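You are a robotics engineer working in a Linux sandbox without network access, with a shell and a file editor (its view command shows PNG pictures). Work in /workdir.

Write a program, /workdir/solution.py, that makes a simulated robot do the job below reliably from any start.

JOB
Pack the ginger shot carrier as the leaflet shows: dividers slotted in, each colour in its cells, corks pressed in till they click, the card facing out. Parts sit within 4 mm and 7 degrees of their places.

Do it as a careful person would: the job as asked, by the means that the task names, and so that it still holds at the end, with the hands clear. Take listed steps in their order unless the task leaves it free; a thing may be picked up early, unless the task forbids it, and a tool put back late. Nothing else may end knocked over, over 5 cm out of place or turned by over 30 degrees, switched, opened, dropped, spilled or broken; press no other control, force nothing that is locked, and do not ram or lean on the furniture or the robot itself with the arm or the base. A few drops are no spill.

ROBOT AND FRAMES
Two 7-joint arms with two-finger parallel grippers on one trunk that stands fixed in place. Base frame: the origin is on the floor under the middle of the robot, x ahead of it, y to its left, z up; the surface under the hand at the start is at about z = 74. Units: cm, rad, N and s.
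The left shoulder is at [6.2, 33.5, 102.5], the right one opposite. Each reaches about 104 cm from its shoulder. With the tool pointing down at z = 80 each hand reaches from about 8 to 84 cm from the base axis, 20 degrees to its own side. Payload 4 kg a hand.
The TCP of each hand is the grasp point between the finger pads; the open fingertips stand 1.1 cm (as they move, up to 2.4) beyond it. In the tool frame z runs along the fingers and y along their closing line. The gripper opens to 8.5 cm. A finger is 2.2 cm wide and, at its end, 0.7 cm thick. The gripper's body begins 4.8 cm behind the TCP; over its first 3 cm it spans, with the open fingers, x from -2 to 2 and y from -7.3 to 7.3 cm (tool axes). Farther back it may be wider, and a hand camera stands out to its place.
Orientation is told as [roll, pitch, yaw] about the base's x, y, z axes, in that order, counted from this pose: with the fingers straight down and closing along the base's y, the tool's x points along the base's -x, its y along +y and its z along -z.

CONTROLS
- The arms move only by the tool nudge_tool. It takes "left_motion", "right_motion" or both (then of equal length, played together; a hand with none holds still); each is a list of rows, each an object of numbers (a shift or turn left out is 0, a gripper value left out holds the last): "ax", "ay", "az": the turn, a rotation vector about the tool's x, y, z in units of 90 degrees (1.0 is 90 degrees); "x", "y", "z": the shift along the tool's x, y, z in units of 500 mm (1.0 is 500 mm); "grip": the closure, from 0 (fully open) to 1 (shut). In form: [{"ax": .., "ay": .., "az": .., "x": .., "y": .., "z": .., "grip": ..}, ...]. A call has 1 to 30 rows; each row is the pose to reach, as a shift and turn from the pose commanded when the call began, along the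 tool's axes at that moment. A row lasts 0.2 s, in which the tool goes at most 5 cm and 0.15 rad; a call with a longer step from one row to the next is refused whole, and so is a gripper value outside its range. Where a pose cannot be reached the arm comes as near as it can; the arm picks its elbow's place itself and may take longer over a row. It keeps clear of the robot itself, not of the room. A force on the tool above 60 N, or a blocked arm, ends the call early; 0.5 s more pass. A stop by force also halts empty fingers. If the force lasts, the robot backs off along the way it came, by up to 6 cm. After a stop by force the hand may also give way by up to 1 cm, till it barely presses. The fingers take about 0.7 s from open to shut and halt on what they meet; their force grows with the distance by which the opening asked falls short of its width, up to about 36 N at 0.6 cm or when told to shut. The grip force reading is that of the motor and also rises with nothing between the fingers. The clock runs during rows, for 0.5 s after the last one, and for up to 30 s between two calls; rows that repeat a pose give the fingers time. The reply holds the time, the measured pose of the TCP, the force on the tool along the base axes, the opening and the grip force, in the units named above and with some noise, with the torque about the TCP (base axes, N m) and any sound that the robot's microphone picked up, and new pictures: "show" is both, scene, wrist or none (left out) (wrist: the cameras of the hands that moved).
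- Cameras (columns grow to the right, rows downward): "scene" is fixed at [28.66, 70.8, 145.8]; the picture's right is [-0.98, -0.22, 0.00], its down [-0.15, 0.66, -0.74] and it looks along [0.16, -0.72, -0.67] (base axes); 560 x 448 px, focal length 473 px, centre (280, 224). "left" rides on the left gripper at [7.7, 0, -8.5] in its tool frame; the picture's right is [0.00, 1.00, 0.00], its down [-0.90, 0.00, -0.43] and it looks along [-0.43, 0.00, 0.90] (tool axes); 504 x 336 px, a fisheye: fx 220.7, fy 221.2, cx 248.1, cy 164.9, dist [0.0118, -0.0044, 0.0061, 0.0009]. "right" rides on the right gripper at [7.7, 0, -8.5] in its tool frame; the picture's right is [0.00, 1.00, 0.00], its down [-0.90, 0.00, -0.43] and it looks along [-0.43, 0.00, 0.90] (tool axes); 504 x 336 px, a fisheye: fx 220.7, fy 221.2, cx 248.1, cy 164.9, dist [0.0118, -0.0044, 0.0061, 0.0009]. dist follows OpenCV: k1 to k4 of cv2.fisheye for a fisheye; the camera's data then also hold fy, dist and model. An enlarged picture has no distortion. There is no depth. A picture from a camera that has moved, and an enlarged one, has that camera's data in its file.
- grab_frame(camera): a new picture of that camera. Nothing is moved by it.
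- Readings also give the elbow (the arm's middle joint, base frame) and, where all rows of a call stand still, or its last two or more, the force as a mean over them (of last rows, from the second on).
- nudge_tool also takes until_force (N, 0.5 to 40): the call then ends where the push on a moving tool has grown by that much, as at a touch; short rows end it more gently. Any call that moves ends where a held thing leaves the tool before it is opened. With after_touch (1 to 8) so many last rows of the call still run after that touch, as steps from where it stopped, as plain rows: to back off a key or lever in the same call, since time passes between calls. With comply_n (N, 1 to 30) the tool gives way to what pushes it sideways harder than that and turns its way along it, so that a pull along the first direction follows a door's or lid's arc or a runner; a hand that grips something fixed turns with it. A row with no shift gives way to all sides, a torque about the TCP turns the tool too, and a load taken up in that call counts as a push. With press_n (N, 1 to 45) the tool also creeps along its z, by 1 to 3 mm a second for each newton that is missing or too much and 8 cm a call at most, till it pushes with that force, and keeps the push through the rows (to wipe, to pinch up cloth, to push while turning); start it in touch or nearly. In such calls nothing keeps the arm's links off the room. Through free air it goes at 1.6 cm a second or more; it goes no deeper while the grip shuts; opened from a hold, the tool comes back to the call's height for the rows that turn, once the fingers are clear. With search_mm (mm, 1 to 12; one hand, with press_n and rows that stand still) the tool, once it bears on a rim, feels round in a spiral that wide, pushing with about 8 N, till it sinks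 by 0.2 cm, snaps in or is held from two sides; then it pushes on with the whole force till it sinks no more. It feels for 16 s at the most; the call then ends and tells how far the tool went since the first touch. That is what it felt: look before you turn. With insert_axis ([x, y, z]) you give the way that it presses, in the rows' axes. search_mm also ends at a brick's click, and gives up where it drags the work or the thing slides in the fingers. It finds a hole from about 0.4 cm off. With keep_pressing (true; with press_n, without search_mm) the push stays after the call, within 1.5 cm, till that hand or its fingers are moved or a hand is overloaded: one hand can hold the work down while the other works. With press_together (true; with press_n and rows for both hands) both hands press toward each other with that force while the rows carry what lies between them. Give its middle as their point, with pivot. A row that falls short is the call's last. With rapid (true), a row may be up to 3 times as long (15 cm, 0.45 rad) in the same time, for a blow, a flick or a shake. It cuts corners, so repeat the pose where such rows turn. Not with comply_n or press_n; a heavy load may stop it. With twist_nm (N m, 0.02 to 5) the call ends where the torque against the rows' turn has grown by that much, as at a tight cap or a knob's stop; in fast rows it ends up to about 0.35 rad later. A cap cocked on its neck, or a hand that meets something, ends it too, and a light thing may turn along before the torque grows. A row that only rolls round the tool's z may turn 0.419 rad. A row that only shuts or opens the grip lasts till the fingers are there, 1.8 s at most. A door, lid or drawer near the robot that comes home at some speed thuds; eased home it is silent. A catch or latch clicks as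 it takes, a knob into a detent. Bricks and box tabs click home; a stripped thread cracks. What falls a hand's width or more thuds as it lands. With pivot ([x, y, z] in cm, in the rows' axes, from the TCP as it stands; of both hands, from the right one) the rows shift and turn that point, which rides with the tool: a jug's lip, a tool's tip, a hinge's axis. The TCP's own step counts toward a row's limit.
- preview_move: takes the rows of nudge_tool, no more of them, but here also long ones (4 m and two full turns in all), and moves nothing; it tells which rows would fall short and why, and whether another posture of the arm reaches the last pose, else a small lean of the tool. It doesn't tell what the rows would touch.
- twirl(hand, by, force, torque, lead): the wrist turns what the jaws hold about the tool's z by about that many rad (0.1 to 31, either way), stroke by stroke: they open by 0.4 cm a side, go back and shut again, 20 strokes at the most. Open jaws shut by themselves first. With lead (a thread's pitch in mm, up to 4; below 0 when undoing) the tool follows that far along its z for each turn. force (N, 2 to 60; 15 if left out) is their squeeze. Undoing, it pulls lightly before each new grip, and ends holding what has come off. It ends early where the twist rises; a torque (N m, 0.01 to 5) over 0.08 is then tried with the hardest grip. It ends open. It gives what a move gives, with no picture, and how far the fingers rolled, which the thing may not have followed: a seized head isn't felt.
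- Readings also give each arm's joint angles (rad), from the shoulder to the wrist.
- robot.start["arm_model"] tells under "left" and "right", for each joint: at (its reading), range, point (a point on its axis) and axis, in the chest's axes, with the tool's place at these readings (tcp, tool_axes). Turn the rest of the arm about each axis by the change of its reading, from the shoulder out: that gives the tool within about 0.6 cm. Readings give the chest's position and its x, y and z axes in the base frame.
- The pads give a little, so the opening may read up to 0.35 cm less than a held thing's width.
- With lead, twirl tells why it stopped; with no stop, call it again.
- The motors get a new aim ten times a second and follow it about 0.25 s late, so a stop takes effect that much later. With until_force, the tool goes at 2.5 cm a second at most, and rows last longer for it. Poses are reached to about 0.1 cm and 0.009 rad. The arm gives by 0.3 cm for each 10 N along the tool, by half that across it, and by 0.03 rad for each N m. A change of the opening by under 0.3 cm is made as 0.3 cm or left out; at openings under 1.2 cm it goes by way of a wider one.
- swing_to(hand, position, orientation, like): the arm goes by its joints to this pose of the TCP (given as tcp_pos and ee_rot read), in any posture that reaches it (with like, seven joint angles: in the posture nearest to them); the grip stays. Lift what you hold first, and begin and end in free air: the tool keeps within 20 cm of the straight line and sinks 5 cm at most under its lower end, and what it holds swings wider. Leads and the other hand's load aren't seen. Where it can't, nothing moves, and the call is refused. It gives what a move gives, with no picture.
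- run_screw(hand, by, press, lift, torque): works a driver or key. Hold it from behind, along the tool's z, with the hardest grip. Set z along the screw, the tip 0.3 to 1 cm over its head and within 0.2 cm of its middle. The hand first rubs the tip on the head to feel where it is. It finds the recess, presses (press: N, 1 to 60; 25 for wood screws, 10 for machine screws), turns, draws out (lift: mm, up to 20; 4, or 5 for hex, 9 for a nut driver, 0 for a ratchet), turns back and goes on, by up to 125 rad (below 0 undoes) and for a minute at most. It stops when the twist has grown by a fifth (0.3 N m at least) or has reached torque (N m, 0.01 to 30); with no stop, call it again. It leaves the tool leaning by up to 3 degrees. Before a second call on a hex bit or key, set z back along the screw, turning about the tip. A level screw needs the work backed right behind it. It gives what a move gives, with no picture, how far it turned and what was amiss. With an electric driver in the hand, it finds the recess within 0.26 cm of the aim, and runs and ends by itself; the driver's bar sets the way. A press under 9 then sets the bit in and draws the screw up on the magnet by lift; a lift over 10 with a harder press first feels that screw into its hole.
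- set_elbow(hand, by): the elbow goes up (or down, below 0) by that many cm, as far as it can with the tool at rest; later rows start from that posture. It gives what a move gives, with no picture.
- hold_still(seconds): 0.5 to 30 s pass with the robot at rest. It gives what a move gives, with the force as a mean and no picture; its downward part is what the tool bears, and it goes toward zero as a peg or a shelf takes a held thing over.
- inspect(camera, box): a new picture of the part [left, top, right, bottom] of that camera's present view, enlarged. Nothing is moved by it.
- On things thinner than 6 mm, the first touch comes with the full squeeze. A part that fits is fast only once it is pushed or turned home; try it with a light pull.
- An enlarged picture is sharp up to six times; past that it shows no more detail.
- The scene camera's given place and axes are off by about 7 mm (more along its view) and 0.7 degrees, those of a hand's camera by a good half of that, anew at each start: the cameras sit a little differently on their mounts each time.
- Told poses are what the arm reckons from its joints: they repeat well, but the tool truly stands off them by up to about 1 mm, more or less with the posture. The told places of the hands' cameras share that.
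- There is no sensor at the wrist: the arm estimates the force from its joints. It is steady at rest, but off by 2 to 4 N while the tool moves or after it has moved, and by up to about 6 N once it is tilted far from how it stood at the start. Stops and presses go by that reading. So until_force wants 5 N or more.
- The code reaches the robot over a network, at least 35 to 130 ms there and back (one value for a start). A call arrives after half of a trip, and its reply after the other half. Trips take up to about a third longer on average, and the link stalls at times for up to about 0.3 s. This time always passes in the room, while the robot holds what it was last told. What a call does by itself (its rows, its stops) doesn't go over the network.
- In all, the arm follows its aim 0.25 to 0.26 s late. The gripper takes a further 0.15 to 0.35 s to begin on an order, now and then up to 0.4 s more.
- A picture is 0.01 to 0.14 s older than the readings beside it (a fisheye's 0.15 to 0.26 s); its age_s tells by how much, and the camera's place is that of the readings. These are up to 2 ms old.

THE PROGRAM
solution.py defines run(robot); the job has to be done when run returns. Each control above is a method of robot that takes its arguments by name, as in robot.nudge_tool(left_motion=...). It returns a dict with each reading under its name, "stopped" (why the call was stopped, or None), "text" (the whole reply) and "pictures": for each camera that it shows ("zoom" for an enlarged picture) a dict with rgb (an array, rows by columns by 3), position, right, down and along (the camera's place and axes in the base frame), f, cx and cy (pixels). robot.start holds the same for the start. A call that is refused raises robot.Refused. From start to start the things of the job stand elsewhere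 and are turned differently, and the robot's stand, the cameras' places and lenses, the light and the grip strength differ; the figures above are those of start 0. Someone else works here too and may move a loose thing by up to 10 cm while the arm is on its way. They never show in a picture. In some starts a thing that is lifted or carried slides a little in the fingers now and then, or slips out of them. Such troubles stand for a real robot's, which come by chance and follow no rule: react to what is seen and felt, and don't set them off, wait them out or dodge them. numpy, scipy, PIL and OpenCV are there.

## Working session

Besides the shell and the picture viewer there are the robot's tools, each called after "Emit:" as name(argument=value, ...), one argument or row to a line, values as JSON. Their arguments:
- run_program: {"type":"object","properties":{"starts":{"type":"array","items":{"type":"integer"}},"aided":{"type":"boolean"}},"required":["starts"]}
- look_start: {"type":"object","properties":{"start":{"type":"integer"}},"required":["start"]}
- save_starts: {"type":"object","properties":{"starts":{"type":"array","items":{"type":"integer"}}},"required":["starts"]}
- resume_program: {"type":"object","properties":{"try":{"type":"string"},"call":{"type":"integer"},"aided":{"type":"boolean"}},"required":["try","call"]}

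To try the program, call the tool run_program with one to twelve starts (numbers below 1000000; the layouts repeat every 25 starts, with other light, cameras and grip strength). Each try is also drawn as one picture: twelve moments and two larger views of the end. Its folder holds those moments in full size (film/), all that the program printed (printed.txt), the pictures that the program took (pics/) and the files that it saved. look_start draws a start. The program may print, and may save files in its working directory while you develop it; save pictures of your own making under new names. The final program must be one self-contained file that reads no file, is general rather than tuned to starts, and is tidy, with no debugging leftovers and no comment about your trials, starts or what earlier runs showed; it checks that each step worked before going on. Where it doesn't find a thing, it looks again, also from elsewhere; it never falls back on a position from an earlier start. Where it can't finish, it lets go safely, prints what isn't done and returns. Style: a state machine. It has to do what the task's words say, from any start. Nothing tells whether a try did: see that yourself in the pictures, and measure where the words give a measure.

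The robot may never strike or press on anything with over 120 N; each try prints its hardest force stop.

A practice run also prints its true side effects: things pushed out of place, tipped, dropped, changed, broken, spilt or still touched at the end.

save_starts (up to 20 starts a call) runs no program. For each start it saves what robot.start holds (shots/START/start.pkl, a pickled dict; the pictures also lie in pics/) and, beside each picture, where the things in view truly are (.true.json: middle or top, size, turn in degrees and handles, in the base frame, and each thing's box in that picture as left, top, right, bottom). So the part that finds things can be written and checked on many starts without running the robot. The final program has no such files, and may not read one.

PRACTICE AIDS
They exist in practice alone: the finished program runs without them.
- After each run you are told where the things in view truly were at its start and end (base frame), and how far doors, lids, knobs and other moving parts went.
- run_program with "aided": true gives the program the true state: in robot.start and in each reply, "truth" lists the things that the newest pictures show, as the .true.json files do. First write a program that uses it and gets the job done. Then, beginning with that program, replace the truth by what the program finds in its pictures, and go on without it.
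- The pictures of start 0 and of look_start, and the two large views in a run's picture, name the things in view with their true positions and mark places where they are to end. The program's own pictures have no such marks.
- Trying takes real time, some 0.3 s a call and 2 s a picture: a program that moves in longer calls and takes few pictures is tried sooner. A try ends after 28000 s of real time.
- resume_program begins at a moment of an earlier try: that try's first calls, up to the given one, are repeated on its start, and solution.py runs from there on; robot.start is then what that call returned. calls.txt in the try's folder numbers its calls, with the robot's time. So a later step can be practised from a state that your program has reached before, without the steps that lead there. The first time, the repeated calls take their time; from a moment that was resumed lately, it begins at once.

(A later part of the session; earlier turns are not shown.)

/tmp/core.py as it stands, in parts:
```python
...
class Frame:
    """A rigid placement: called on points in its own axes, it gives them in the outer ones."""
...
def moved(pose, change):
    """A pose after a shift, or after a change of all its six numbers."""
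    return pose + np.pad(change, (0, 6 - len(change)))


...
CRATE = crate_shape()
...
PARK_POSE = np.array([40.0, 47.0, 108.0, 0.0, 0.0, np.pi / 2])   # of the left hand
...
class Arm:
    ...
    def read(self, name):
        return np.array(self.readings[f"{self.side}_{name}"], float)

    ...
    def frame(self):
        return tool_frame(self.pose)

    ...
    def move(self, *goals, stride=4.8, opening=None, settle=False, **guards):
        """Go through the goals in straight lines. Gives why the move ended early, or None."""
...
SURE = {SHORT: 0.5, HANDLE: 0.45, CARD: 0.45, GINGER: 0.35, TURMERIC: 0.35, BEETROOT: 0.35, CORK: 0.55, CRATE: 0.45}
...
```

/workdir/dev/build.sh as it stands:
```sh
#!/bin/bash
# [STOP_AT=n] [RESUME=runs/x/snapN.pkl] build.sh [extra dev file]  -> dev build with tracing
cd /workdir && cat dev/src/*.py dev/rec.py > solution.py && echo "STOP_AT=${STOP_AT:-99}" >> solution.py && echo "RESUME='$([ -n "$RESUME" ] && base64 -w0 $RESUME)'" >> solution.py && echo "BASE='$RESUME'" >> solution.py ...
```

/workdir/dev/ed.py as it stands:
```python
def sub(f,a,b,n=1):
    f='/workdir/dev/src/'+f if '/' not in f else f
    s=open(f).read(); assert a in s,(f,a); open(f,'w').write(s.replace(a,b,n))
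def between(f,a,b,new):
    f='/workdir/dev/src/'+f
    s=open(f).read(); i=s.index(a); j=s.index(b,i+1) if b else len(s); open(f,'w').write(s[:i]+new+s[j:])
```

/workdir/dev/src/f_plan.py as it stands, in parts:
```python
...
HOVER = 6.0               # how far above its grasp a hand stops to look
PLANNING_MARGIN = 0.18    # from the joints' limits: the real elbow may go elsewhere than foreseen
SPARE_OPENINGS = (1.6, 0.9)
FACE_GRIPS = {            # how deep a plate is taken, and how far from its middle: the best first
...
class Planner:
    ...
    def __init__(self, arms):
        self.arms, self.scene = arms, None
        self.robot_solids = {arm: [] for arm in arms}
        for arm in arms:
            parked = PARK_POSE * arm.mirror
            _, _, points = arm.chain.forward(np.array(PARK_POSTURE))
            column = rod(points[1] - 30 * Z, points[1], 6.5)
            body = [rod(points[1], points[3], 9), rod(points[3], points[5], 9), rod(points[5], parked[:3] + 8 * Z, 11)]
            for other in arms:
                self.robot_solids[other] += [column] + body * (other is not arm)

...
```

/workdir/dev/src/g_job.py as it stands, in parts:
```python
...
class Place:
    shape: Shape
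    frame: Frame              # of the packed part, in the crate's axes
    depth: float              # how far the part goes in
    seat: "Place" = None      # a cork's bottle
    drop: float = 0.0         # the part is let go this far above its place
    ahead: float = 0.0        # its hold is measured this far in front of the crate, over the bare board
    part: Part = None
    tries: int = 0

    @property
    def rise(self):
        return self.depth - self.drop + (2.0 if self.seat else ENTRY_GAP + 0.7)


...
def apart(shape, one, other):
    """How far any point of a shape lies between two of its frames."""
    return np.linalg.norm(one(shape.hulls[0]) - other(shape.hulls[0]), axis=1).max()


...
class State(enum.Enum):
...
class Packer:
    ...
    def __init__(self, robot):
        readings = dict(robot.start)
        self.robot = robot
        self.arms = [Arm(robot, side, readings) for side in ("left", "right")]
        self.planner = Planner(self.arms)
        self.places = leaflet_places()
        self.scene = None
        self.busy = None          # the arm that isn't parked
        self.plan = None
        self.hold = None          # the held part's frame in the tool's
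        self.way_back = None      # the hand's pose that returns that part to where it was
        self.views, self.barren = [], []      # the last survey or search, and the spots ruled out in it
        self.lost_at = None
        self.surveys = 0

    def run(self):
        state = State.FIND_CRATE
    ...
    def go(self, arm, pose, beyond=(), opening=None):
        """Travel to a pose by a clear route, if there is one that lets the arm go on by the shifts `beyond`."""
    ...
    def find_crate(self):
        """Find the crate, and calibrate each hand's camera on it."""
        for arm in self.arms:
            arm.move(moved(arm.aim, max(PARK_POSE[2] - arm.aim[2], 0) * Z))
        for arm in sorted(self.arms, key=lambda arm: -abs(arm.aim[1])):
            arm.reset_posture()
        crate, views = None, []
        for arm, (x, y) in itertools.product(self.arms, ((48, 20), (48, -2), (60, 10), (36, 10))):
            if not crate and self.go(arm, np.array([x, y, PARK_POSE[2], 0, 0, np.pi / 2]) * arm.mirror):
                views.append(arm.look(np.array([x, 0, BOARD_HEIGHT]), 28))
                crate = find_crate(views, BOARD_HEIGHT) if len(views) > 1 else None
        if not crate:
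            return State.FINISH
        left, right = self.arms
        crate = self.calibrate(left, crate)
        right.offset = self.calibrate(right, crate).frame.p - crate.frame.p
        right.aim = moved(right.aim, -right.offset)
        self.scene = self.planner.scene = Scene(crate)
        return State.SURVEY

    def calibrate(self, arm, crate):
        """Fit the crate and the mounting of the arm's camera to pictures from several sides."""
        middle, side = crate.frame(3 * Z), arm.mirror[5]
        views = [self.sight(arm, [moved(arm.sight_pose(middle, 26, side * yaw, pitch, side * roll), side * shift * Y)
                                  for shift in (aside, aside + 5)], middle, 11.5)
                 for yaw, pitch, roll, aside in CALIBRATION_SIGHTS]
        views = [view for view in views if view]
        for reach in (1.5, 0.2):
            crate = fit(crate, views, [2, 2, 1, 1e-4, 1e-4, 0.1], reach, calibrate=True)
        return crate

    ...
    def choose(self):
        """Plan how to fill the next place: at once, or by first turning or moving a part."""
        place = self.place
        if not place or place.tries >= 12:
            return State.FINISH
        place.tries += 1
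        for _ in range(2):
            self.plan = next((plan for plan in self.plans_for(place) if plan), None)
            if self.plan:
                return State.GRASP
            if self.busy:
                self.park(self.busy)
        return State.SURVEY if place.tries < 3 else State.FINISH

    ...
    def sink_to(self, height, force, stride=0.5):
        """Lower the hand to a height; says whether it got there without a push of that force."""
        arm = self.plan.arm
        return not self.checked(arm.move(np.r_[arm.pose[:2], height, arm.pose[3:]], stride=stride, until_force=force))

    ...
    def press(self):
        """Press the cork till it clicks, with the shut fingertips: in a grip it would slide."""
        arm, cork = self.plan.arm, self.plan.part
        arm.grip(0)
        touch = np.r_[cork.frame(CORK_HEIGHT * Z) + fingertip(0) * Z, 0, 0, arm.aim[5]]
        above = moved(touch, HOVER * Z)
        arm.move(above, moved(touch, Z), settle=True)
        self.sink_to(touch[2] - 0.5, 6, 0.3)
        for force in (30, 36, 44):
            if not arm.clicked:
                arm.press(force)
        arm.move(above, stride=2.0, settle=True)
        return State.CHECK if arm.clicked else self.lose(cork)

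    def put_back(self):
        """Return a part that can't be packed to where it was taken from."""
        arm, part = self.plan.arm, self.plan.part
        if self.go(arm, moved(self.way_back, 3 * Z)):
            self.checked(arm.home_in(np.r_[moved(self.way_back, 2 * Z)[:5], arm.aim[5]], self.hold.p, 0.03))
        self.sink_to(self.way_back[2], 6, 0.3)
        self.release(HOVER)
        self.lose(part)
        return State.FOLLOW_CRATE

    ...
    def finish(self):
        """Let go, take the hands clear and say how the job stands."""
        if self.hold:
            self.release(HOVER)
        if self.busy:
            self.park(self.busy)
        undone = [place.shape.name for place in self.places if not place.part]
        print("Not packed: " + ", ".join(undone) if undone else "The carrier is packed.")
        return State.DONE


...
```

```bash
cd /workdir/dev && python3 - <<'E'
from ed import *
sub('f_plan.py','''PLANNING_MARGIN = 0.18    # from the joints' limits: the real elbow may go elsewhere than foreseen
''','''MARGINS = (0.18, 0.18, 0.08)    # from the joints' limits, try by try: the real elbow may go elsewhere than foreseen
''')
s=open('src/f_plan.py').read().replace('PLANNING_MARGIN','self.margin'); open('src/f_plan.py','w').write(s)
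sub('f_plan.py','''        self.arms, self.scene = arms, None
''','''        self.arms, self.scene, self.margin = arms, None, MARGINS[0]
''')
sub('g_job.py','''        for _ in range(2):
            self.plan = next(''','''        for margin in MARGINS:
            self.planner.margin = margin
            self.plan = next(''')
sub('g_job.py','''        left, right = self.arms
        crate = self.calibrate(left, crate)
        right.offset = self.calibrate(right, crate).frame.p - crate.frame.p
        right.aim = moved(right.aim, -right.offset)
''','''        left, right = self.arms
        crate = self.calibrate(left, crate)
        seen = self.calibrate(right, crate)
        if min(crate.match, seen.match) < SURE[CRATE] + 0.1 or apart(CRATE, crate.frame, seen.frame) > 0.6:
            return self.look_again()
        right.offset = seen.frame.p - crate.frame.p
        right.aim = moved(right.aim, -right.offset)
''')
sub('g_job.py','''        if not crate:
            return State.FINISH
''','''        if not crate:
            return self.look_again()
''')
sub('g_job.py','''    def calibrate(self, arm, crate):''','''    def look_again(self):
        """Forget what was made of a crate that wasn't clearly seen."""
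        for arm in self.arms:
            arm.mount_error = Frame()
        self.crate_searches += 1
        return State.FIND_CRATE if self.crate_searches < 3 else State.FINISH

    def calibrate(self, arm, crate):''')
sub('g_job.py','''        self.surveys = 0

''','''        self.surveys = self.crate_searches = 0

''')
sub('g_job.py','''        crate, views = None, []
        for arm, (x, y) in itertools.product(self.arms, ((48, 20), (48, -2), (60, 10), (36, 10))):
            if not crate and self.go(arm, np.array([x, y, PARK_POSE[2], 0, 0, np.pi / 2]) * arm.mirror):''','''        crate, views, self.busy = None, [], None
        arms = self.arms[::-1] if self.crate_searches % 2 else self.arms
        for arm, (x, y) in itertools.product(arms, ((48, 20), (48, -2), (60, 10), (36, 10))):
            if not crate and self.go(arm, np.array([x, y, PARK_POSE[2], 0, 0, np.pi / 2]) * arm.mirror):''')
between('g_job.py','''        arm.move(above, moved(touch, Z), settle=True)
''','''    def put_back(self):''','''        for force in (30, 36, 44):
            arm.move(above, moved(touch, Z), settle=True)
            self.sink_to(touch[2] - 0.5, 6, 0.3)
            arm.press(force)
            arm.move(above, stride=2.0, settle=True)
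            if arm.clicked:
                break
        self.place.silent = not arm.clicked
        return State.CHECK

''')
sub('g_job.py','''    tries: int = 0
''','''    tries: int = 0
    silent: bool = False      # a cork that gave no click
''')
sub('g_job.py','''        undone = [place.shape.name for place in self.places if not place.part]
        print("Not packed: " + ", ".join(undone) if undone else "The carrier is packed.")''','''        undone = [place.shape.name + " (no click)" * place.silent
                  for place in self.places if place.silent or not place.part]
        print("Not done: " + ", ".join(undone) if undone else "The carrier is packed.")''')
E
grep -h "press#" -B1 -A1 ../runs/021_start1/log.txt | head -30 | cut -c1-170; cat ../runs/021_*/log.txt ../runs/019*/log.txt | grep -c "press#"; cat ../runs/021_*/log.txt ../runs/019*/log.txt | grep -c "== press"
```

```text
  #323 t478.5 ['heard: snap']
   press#323 at[50.62  1.26 88.58] F[-5.6 -3.8 30.5] o0.0
== press->CHECK #324 t480 cpu0.0 
--
  #345 t514.4 ['heard: snap']
   press#345 at[45.5   1.43 88.57] F[-3.9 -5.5 30.4] o0.0
== press->CHECK #346 t516 cpu0.0 
--
  #366 t548.2 ['heard: snap']
   press#366 at[50.72 -3.73 88.58] F[-7.1 -3.4 29.1] o0.0
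== press->CHECK #367 t550 cpu0.0 
--
  #387 t583.0 ['heard: snap']
   press#387 at[45.63 -3.62 88.57] F[-4.6 -4.3 30.4] o0.0
== press->CHECK #388 t585 cpu0.0 
--
  #408 t618.3 ['heard: snap']
   press#408 at[50.62 -8.83 88.57] F[-5.1 -5.8 32.6] o0.0
== press->CHECK #409 t620 cpu0.0 
--
  #429 t652.1 ['heard: snap']
   press#429 at[45.87 -8.9  88.56] F[-5.  -4.5 30.3] o0.0
== press->CHECK #430 t654 cpu0.0 
236
24
```

```bash
cd /workdir/dev && ./build.sh
```

```text
1998 solution.py
```

Emit:
run_program(
  starts=[0,2,3,6,7,8],
  aided=true,
)

```text
start 0: the program ran to its end; ended at 928 s after 589 calls; force stops 0; side effects: none; picture: runs/030_start0/film.png
truly, at the start (base frame, cm): short divider middle [48.0, 34.0, 78.1], turned -90.0 degrees; short divider middle [48.0, 20.0, 78.1], turned -90.0 degrees; handle divider middle [57.0, 27.0, 81.2], turned -90.0 degrees; ginger shot bottle middle [40.4, -27.6, 79.6], turned -174.0 degrees; ginger shot bottle middle [38.2, 38.0, 79.6], turned 78.0 degrees; turmeric shot bottle middle [50.1, -32.3, 79.6], turned -113.0 degrees; turmeric shot bottle middle [51.3, -20.8, 79.6], turned -69.0 degrees; beetroot shot bottle middle [27.5, 22.3, 79.6], turned -174.0 degrees; beetroot shot bottle middle [34.3, -26.0, 79.6], turned -96.0 degrees; label card middle [57.5, 1.0, 77.6], turned -90.0 degrees; cork stopper middle [49.9, -37.6, 76.3], turned -4.0 degrees; cork stopper middle [63.1, -24.8, 75.3], turned 133.0 degrees; cork stopper middle [69.0, -33.0, 75.3], turned 80.0 degrees; cork stopper middle [25.4, -22.6, 76.3], turned 11.0 degrees; cork stopper middle [36.4, -42.1, 75.4], turned -170.0 degrees; cork stopper middle [66.2, -19.8, 75.3], turned -43.0 degrees
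truly, at the end (base frame, cm): short divider middle [43.1, 3.7, 78.7], turned 180.0 degrees; short divider middle [43.1, -1.4, 78.7], turned 0.0 degrees; handle divider middle [43.1, 1.2, 81.8], turned -90.0 degrees; ginger shot bottle middle [45.7, 6.2, 80.2], turned 98.0 degrees; ginger shot bottle middle [40.7, 6.2, 80.2], turned -12.0 degrees; turmeric shot bottle middle [40.6, 1.2, 80.2], turned 67.0 degrees; turmeric shot bottle middle [45.6, 1.1, 80.2], turned -159.0 degrees; beetroot shot bottle middle [45.6, -3.9, 80.2], turned -76.0 degrees; beetroot shot bottle middle [40.7, -4.0, 80.2], turned -6.0 degrees; label card middle [37.2, 1.2, 79.6], turned -90.0 degrees; cork stopper middle [45.6, 1.1, 84.9], turned -170.0 degrees; cork stopper middle [40.7, 6.2, 84.9], turned -48.0 degrees; cork stopper middle [45.6, -3.9, 84.9], turned -46.0 degrees; cork stopper middle [45.7, 6.2, 84.9], turned -168.0 degrees; cork stopper middle [40.7, -4.0, 84.9], turned 112.0 degrees; cork stopper middle [40.6, 1.2, 84.9], turned 76.0 degrees
The short divider slipped out of the fingers.
The beetroot bottle slipped out of the fingers.
The cork slipped out of the fingers.
The carrier is packed.

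start 2: the program ran to its end; ended at 710 s after 473 calls; force stops 0; side effects: none; picture: runs/030_start2/film.png
truly, at the start (base frame, cm): short divider middle [48.0, 39.0, 78.1], turned -90.0 degrees; short divider middle [48.0, 25.0, 78.1], turned -90.0 degrees; handle divider middle [57.0, 32.0, 81.2], turned -90.0 degrees; ginger shot bottle middle [30.6, 9.9, 79.6], turned -121.0 degrees; ginger shot bottle middle [36.2, 44.9, 79.6], turned 39.0 degrees; turmeric shot bottle middle [29.3, -5.8, 79.6], turned 96.0 degrees; turmeric shot bottle middle [30.8, -13.0, 79.6], turned -176.0 degrees; beetroot shot bottle middle [52.6, 22.3, 79.6], turned -165.0 degrees; beetroot shot bottle middle [49.0, -22.4, 79.6], turned -79.0 degrees; label card middle [57.5, 6.0, 77.6], turned -90.0 degrees; cork stopper middle [38.9, -15.1, 76.3], turned -20.0 degrees; cork stopper middle [26.0, -20.1, 76.3], turned 88.0 degrees; cork stopper middle [33.7, -30.7, 76.3], turned 52.0 degrees; cork stopper middle [38.5, -21.2, 76.3], turned -105.0 degrees; cork stopper middle [42.7, -32.0, 76.3], turned -11.0 degrees; cork stopper middle [63.5, -30.1, 75.2], turned 73.0 degrees
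truly, at the end (base frame, cm): short divider middle [43.1, 8.6, 78.7], turned -180.0 degrees; short divider middle [43.1, 3.5, 78.7], turned 0.0 degrees; handle divider middle [43.1, 6.1, 81.8], turned -90.0 degrees; ginger shot bottle middle [45.6, 11.2, 80.2], turned 61.0 degrees; ginger shot bottle middle [40.6, 11.2, 80.2], turned -141.0 degrees; turmeric shot bottle middle [45.6, 6.1, 80.2], turned 6.0 degrees; turmeric shot bottle middle [40.6, 6.1, 80.2], turned 4.0 degrees; beetroot shot bottle middle [45.6, 1.1, 80.2], turned -74.0 degrees; beetroot shot bottle middle [40.5, 1.2, 80.2], turned 11.0 degrees; label card middle [37.1, 6.2, 79.6], turned -90.0 degrees; cork stopper middle [45.6, 11.2, 84.9], turned 159.0 degrees; cork stopper middle [45.6, 6.1, 84.9], turned -90.0 degrees; cork stopper middle [40.6, 6.1, 84.9], turned -127.0 degrees; cork stopper middle [40.6, 11.2, 84.9], turned 76.0 degrees; cork stopper middle [45.6, 1.1, 84.9], turned 169.0 degrees; cork stopper middle [40.5, 1.2, 84.9], turned -125.0 degrees
The carrier is packed.

start 3: the program ran to its end; ended at 703 s after 463 calls; force stops 0; side effects: none; picture: runs/030_start3/film.png
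truly, at the start (base frame, cm): short divider middle [53.0, 39.0, 78.1], turned -90.0 degrees; short divider middle [53.0, 25.0, 78.1], turned -90.0 degrees; handle divider middle [62.0, 32.0, 81.2], turned -90.0 degrees; ginger shot bottle middle [32.2, -28.2, 79.6], turned 87.0 degrees; ginger shot bottle middle [60.9, 45.6, 79.6], turned 49.0 degrees; turmeric shot bottle middle [54.8, -21.5, 79.6], turned -18.0 degrees; turmeric shot bottle middle [33.3, 1.5, 79.6], turned -119.0 degrees; beetroot shot bottle middle [44.6, 40.8, 79.6], turned 17.0 degrees; beetroot shot bottle middle [35.8, -13.1, 79.6], turned -166.0 degrees; label card middle [62.5, 6.0, 77.6], turned -90.0 degrees; cork stopper middle [72.6, -14.8, 75.2], turned -73.0 degrees; cork stopper middle [53.6, -14.4, 76.3], turned -58.0 degrees; cork stopper middle [51.4, -33.7, 76.3], turned -9.0 degrees; cork stopper middle [57.3, -34.3, 76.3], turned -151.0 degrees; cork stopper middle [46.5, -21.4, 76.3], turned 7.0 degrees; cork stopper middle [68.4, -27.4, 75.3], turned -8.0 degrees
truly, at the end (base frame, cm): short divider middle [48.1, 8.6, 78.7], turned -180.0 degrees; short divider middle [48.1, 3.5, 78.7], turned 0.0 degrees; handle divider middle [48.1, 6.2, 81.8], turned -90.0 degrees; ginger shot bottle middle [50.6, 11.2, 80.2], turned -2.0 degrees; ginger shot bottle middle [45.6, 11.4, 80.2], turned -41.0 degrees; turmeric shot bottle middle [45.5, 6.1, 80.2], turned 73.0 degrees; turmeric shot bottle middle [50.5, 6.2, 80.2], turned 61.0 degrees; beetroot shot bottle middle [45.6, 1.2, 80.2], turned -73.0 degrees; beetroot shot bottle middle [50.7, 1.1, 80.2], turned 15.0 degrees; label card middle [42.2, 6.0, 79.6], turned -90.0 degrees; cork stopper middle [45.6, 1.2, 84.9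], turned 50.0 degrees; cork stopper middle [50.6, 11.2, 84.9], turned -149.0 degrees; cork stopper middle [45.5, 6.1, 84.9], turned 172.0 degrees; cork stopper middle [50.7, 1.1, 84.9], turned 27.0 degrees; cork stopper middle [45.6, 11.4, 84.9], turned -175.0 degrees; cork stopper middle [50.5, 6.2, 84.9], turned 173.0 degrees
The carrier is packed.

start 6: the program ran to its end; ended at 1002 s after 621 calls; force stops 0; side effects: none; picture: runs/030_start6/film.png
truly, at the start (base frame, cm): short divider middle [48.0, 34.0, 78.1], turned -90.0 degrees; short divider middle [48.0, 20.0, 78.1], turned -90.0 degrees; handle divider middle [57.0, 27.0, 81.2], turned -90.0 degrees; ginger shot bottle middle [30.4, 6.6, 79.6], turned 15.0 degrees; ginger shot bottle middle [52.9, 20.3, 79.6], turned -166.0 degrees; turmeric shot bottle middle [42.0, -25.4, 79.6], turned 59.0 degrees; turmeric shot bottle middle [40.2, -45.8, 75.9], turned 177.0 degrees; beetroot shot bottle middle [36.8, 39.4, 79.6], turned 103.0 degrees; beetroot shot bottle middle [26.6, -0.8, 79.6], turned -81.0 degrees; label card middle [57.5, 1.0, 77.6], turned -90.0 degrees; cork stopper middle [50.3, -32.5, 76.3], turned -1.0 degrees; cork stopper middle [37.0, -44.7, 75.3], turned -49.0 degrees; cork stopper middle [31.9, -14.3, 76.3], turned -22.0 degrees; cork stopper middle [36.7, -18.9, 76.3], turned -176.0 degrees; cork stopper middle [34.1, -24.6, 76.3], turned -108.0 degrees; cork stopper middle [69.9, -29.8, 75.3], turned 51.0 degrees
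truly, at the end (base frame, cm): short divider middle [43.1, 3.7, 78.7], turned 0.0 degrees; short divider middle [43.1, -1.5, 78.7], turned 0.0 degrees; handle divider middle [43.0, 1.2, 81.8], turned -90.0 degrees; ginger shot bottle middle [45.6, 6.2, 80.2], turned -165.0 degrees; ginger shot bottle middle [40.5, 6.3, 80.2], turned 15.0 degrees; turmeric shot bottle middle [45.5, 1.1, 80.2], turned -31.0 degrees; turmeric shot bottle middle [40.7, 1.1, 80.2], turned 77.0 degrees; beetroot shot bottle middle [40.6, -4.1, 80.2], turned 13.0 degrees; beetroot shot bottle middle [45.7, -3.9, 80.2], turned 100.0 degrees; label card middle [37.1, 1.1, 79.6], turned -90.0 degrees; cork stopper middle [40.7, 1.1, 84.9], turned 179.0 degrees; cork stopper middle [45.7, -3.9, 84.9], turned 84.0 degrees; cork stopper middle [45.6, 6.2, 84.9], turned -112.0 degrees; cork stopper middle [40.5, 6.3, 84.9], turned -6.0 degrees; cork stopper middle [45.5, 1.1, 84.9], turned 73.0 degrees; cork stopper middle [40.6, -4.1, 84.9], turned 178.0 degrees
The cork slipped out of the fingers.
The carrier is packed.

start 7: the program ran to its end; ended at 946 s after 590 calls; force stops 0; side effects: none; picture: runs/030_start7/film.png
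truly, at the start (base frame, cm): short divider middle [53.0, 39.0, 78.1], turned -90.0 degrees; short divider middle [53.0, 25.0, 78.1], turned -90.0 degrees; handle divider middle [62.0, 32.0, 81.2], turned -90.0 degrees; ginger shot bottle middle [36.5, 5.7, 79.6], turned 170.0 degrees; ginger shot bottle middle [32.9, 34.3, 79.6], turned 51.0 degrees; turmeric shot bottle middle [44.5, -24.2, 79.6], turned 21.0 degrees; turmeric shot bottle middle [50.0, -17.9, 79.6], turned -101.0 degrees; beetroot shot bottle middle [46.1, 29.8, 79.6], turned 72.0 degrees; beetroot shot bottle middle [54.0, -25.9, 79.6], turned -165.0 degrees; label card middle [62.5, 6.0, 77.6], turned -90.0 degrees; cork stopper middle [30.5, -9.3, 76.3], turned -22.0 degrees; cork stopper middle [68.7, -13.0, 75.4], turned -91.0 degrees; cork stopper middle [38.9, -10.8, 76.3], turned 72.0 degrees; cork stopper middle [72.7, -22.9, 75.3], turned 120.0 degrees; cork stopper middle [43.6, -30.8, 76.3], turned -44.0 degrees; cork stopper middle [45.4, -36.7, 75.4], turned 172.0 degrees
truly, at the end (base frame, cm): short divider middle [48.1, 8.7, 78.7], turned 180.0 degrees; short divider middle [48.1, 3.6, 78.7], turned 179.0 degrees; handle divider middle [48.1, 6.1, 81.8], turned -90.0 degrees; ginger shot bottle middle [50.6, 11.3, 80.2], turned -10.0 degrees; ginger shot bottle middle [45.7, 11.2, 80.2], turned -9.0 degrees; turmeric shot bottle middle [45.7, 6.0, 80.2], turned -155.0 degrees; turmeric shot bottle middle [50.5, 6.0, 80.2], turned 169.0 degrees; beetroot shot bottle middle [50.6, 1.1, 80.2], turned 167.0 degrees; beetroot shot bottle middle [45.6, 1.0, 80.2], turned -75.0 degrees; label card middle [42.1, 6.1, 79.6], turned -90.0 degrees; cork stopper middle [45.7, 11.2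, 84.9], turned 156.0 degrees; cork stopper middle [50.6, 1.1, 84.9], turned 87.0 degrees; cork stopper middle [50.6, 11.3, 84.9], turned -106.0 degrees; cork stopper middle [45.7, 6.0, 84.9], turned -120.0 degrees; cork stopper middle [50.5, 6.0, 84.9], turned 155.0 degrees; cork stopper middle [45.6, 1.0, 84.9], turned -150.0 degrees
The carrier is packed.

start 8: the program ran to its end; ended at 807 s after 525 calls; force stops 0; side effects: none; picture: runs/030_start8/film.png
truly, at the start (base frame, cm): short divider middle [48.0, 34.0, 78.1], turned -90.0 degrees; short divider middle [48.0, 20.0, 78.1], turned -90.0 degrees; handle divider middle [57.0, 27.0, 81.2], turned -90.0 degrees; ginger shot bottle middle [27.9, 5.4, 79.6], turned -120.0 degrees; ginger shot bottle middle [53.0, 38.5, 79.6], turned -106.0 degrees; turmeric shot bottle middle [68.4, -27.3, 75.9], turned -89.0 degrees; turmeric shot bottle middle [31.3, -5.8, 79.6], turned -43.0 degrees; beetroot shot bottle middle [33.1, -13.6, 79.6], turned 162.0 degrees; beetroot shot bottle middle [25.8, -23.6, 79.6], turned 114.0 degrees; label card middle [57.5, 1.0, 77.6], turned -90.0 degrees; cork stopper middle [46.7, -25.5, 76.3], turned 59.0 degrees; cork stopper middle [52.2, -39.5, 76.3], turned 154.0 degrees; cork stopper middle [25.3, -9.9, 76.3], turned 25.0 degrees; cork stopper middle [52.8, -29.3, 76.3], turned -32.0 degrees; cork stopper middle [38.0, -37.5, 76.3], turned 54.0 degrees; cork stopper middle [61.5, -43.0, 75.2], turned -151.0 degrees
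truly, at the end (base frame, cm): short divider middle [43.1, 3.7, 78.7], turned -180.0 degrees; short divider middle [43.1, -1.5, 78.7], turned 0.0 degrees; handle divider middle [43.1, 1.1, 81.8], turned -90.0 degrees; ginger shot bottle middle [45.7, 6.1, 80.2], turned 78.0 degrees; ginger shot bottle middle [40.6, 6.2, 80.2], turned 74.0 degrees; turmeric shot bottle middle [40.7, 1.2, 80.2], turned -76.0 degrees; turmeric shot bottle middle [45.7, 1.0, 80.2], turned -134.0 degrees; beetroot shot bottle middle [45.6, -3.9, 80.2], turned 72.0 degrees; beetroot shot bottle middle [40.7, -4.1, 80.2], turned -66.0 degrees; label card middle [37.2, 1.2, 79.6], turned -90.0 degrees; cork stopper middle [40.6, 6.2, 84.9], turned -122.0 degrees; cork stopper middle [45.6, -3.9, 84.9], turned -26.0 degrees; cork stopper middle [45.7, 6.1, 84.9], turned -155.0 degrees; cork stopper middle [45.7, 1.0, 84.9], turned 147.0 degrees; cork stopper middle [40.7, 1.2, 84.9], turned -127.0 degrees; cork stopper middle [40.7, -4.1, 84.9], turned -43.0 degrees
The ginger bottle slipped out of the fingers.
The carrier is packed.
```

```bash
cd /workdir/dev; python3 res.py 030; cat ../runs/030_start0/printed.txt; ls ../runs/030_start0 | grep -v snap
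```

```text
030_start0 t928 study8 set6 search3  short divider slipped out of the fingers.|The beetroot bottle slipped out of the fingers.|The cork slipped out of the fingers.|The carrier is packed. :: #528 t826.0 ['heard: thud', 'stopped in row 11 (right hand):
030_start2 t710 study2 set1 search0 The carrier is packed. :: 
030_start3 t703 study2 set1 search0 The carrier is packed. :: 
030_start6 t1002 study8 set6 search2 The cork slipped out of the fingers.|The carrier is packed. :: study>SURVEY[None]#85 study>SURVEY[None]#110 grasp>SEARCH[6]#298 #440 t706.3 ['heard: thud', 'stopped in row 3 (right hand): 
030_start7 t946 study5 set6 search0 The carrier is packed. :: study>SURVEY[None]#85
030_start8 t807 study5 set3 search2 The ginger bottle slipped out of the fingers.|The carrier is packed. :: grasp>SEARCH[11]#385
The short divider slipped out of the fingers.
The beetroot bottle slipped out of the fingers.
The cork slipped out of the fingers.
The carrier is packed.
calls.pkl
calls.txt
film
film.png
fits.pkl
log.txt
pics
printed.txt
solution.py
```

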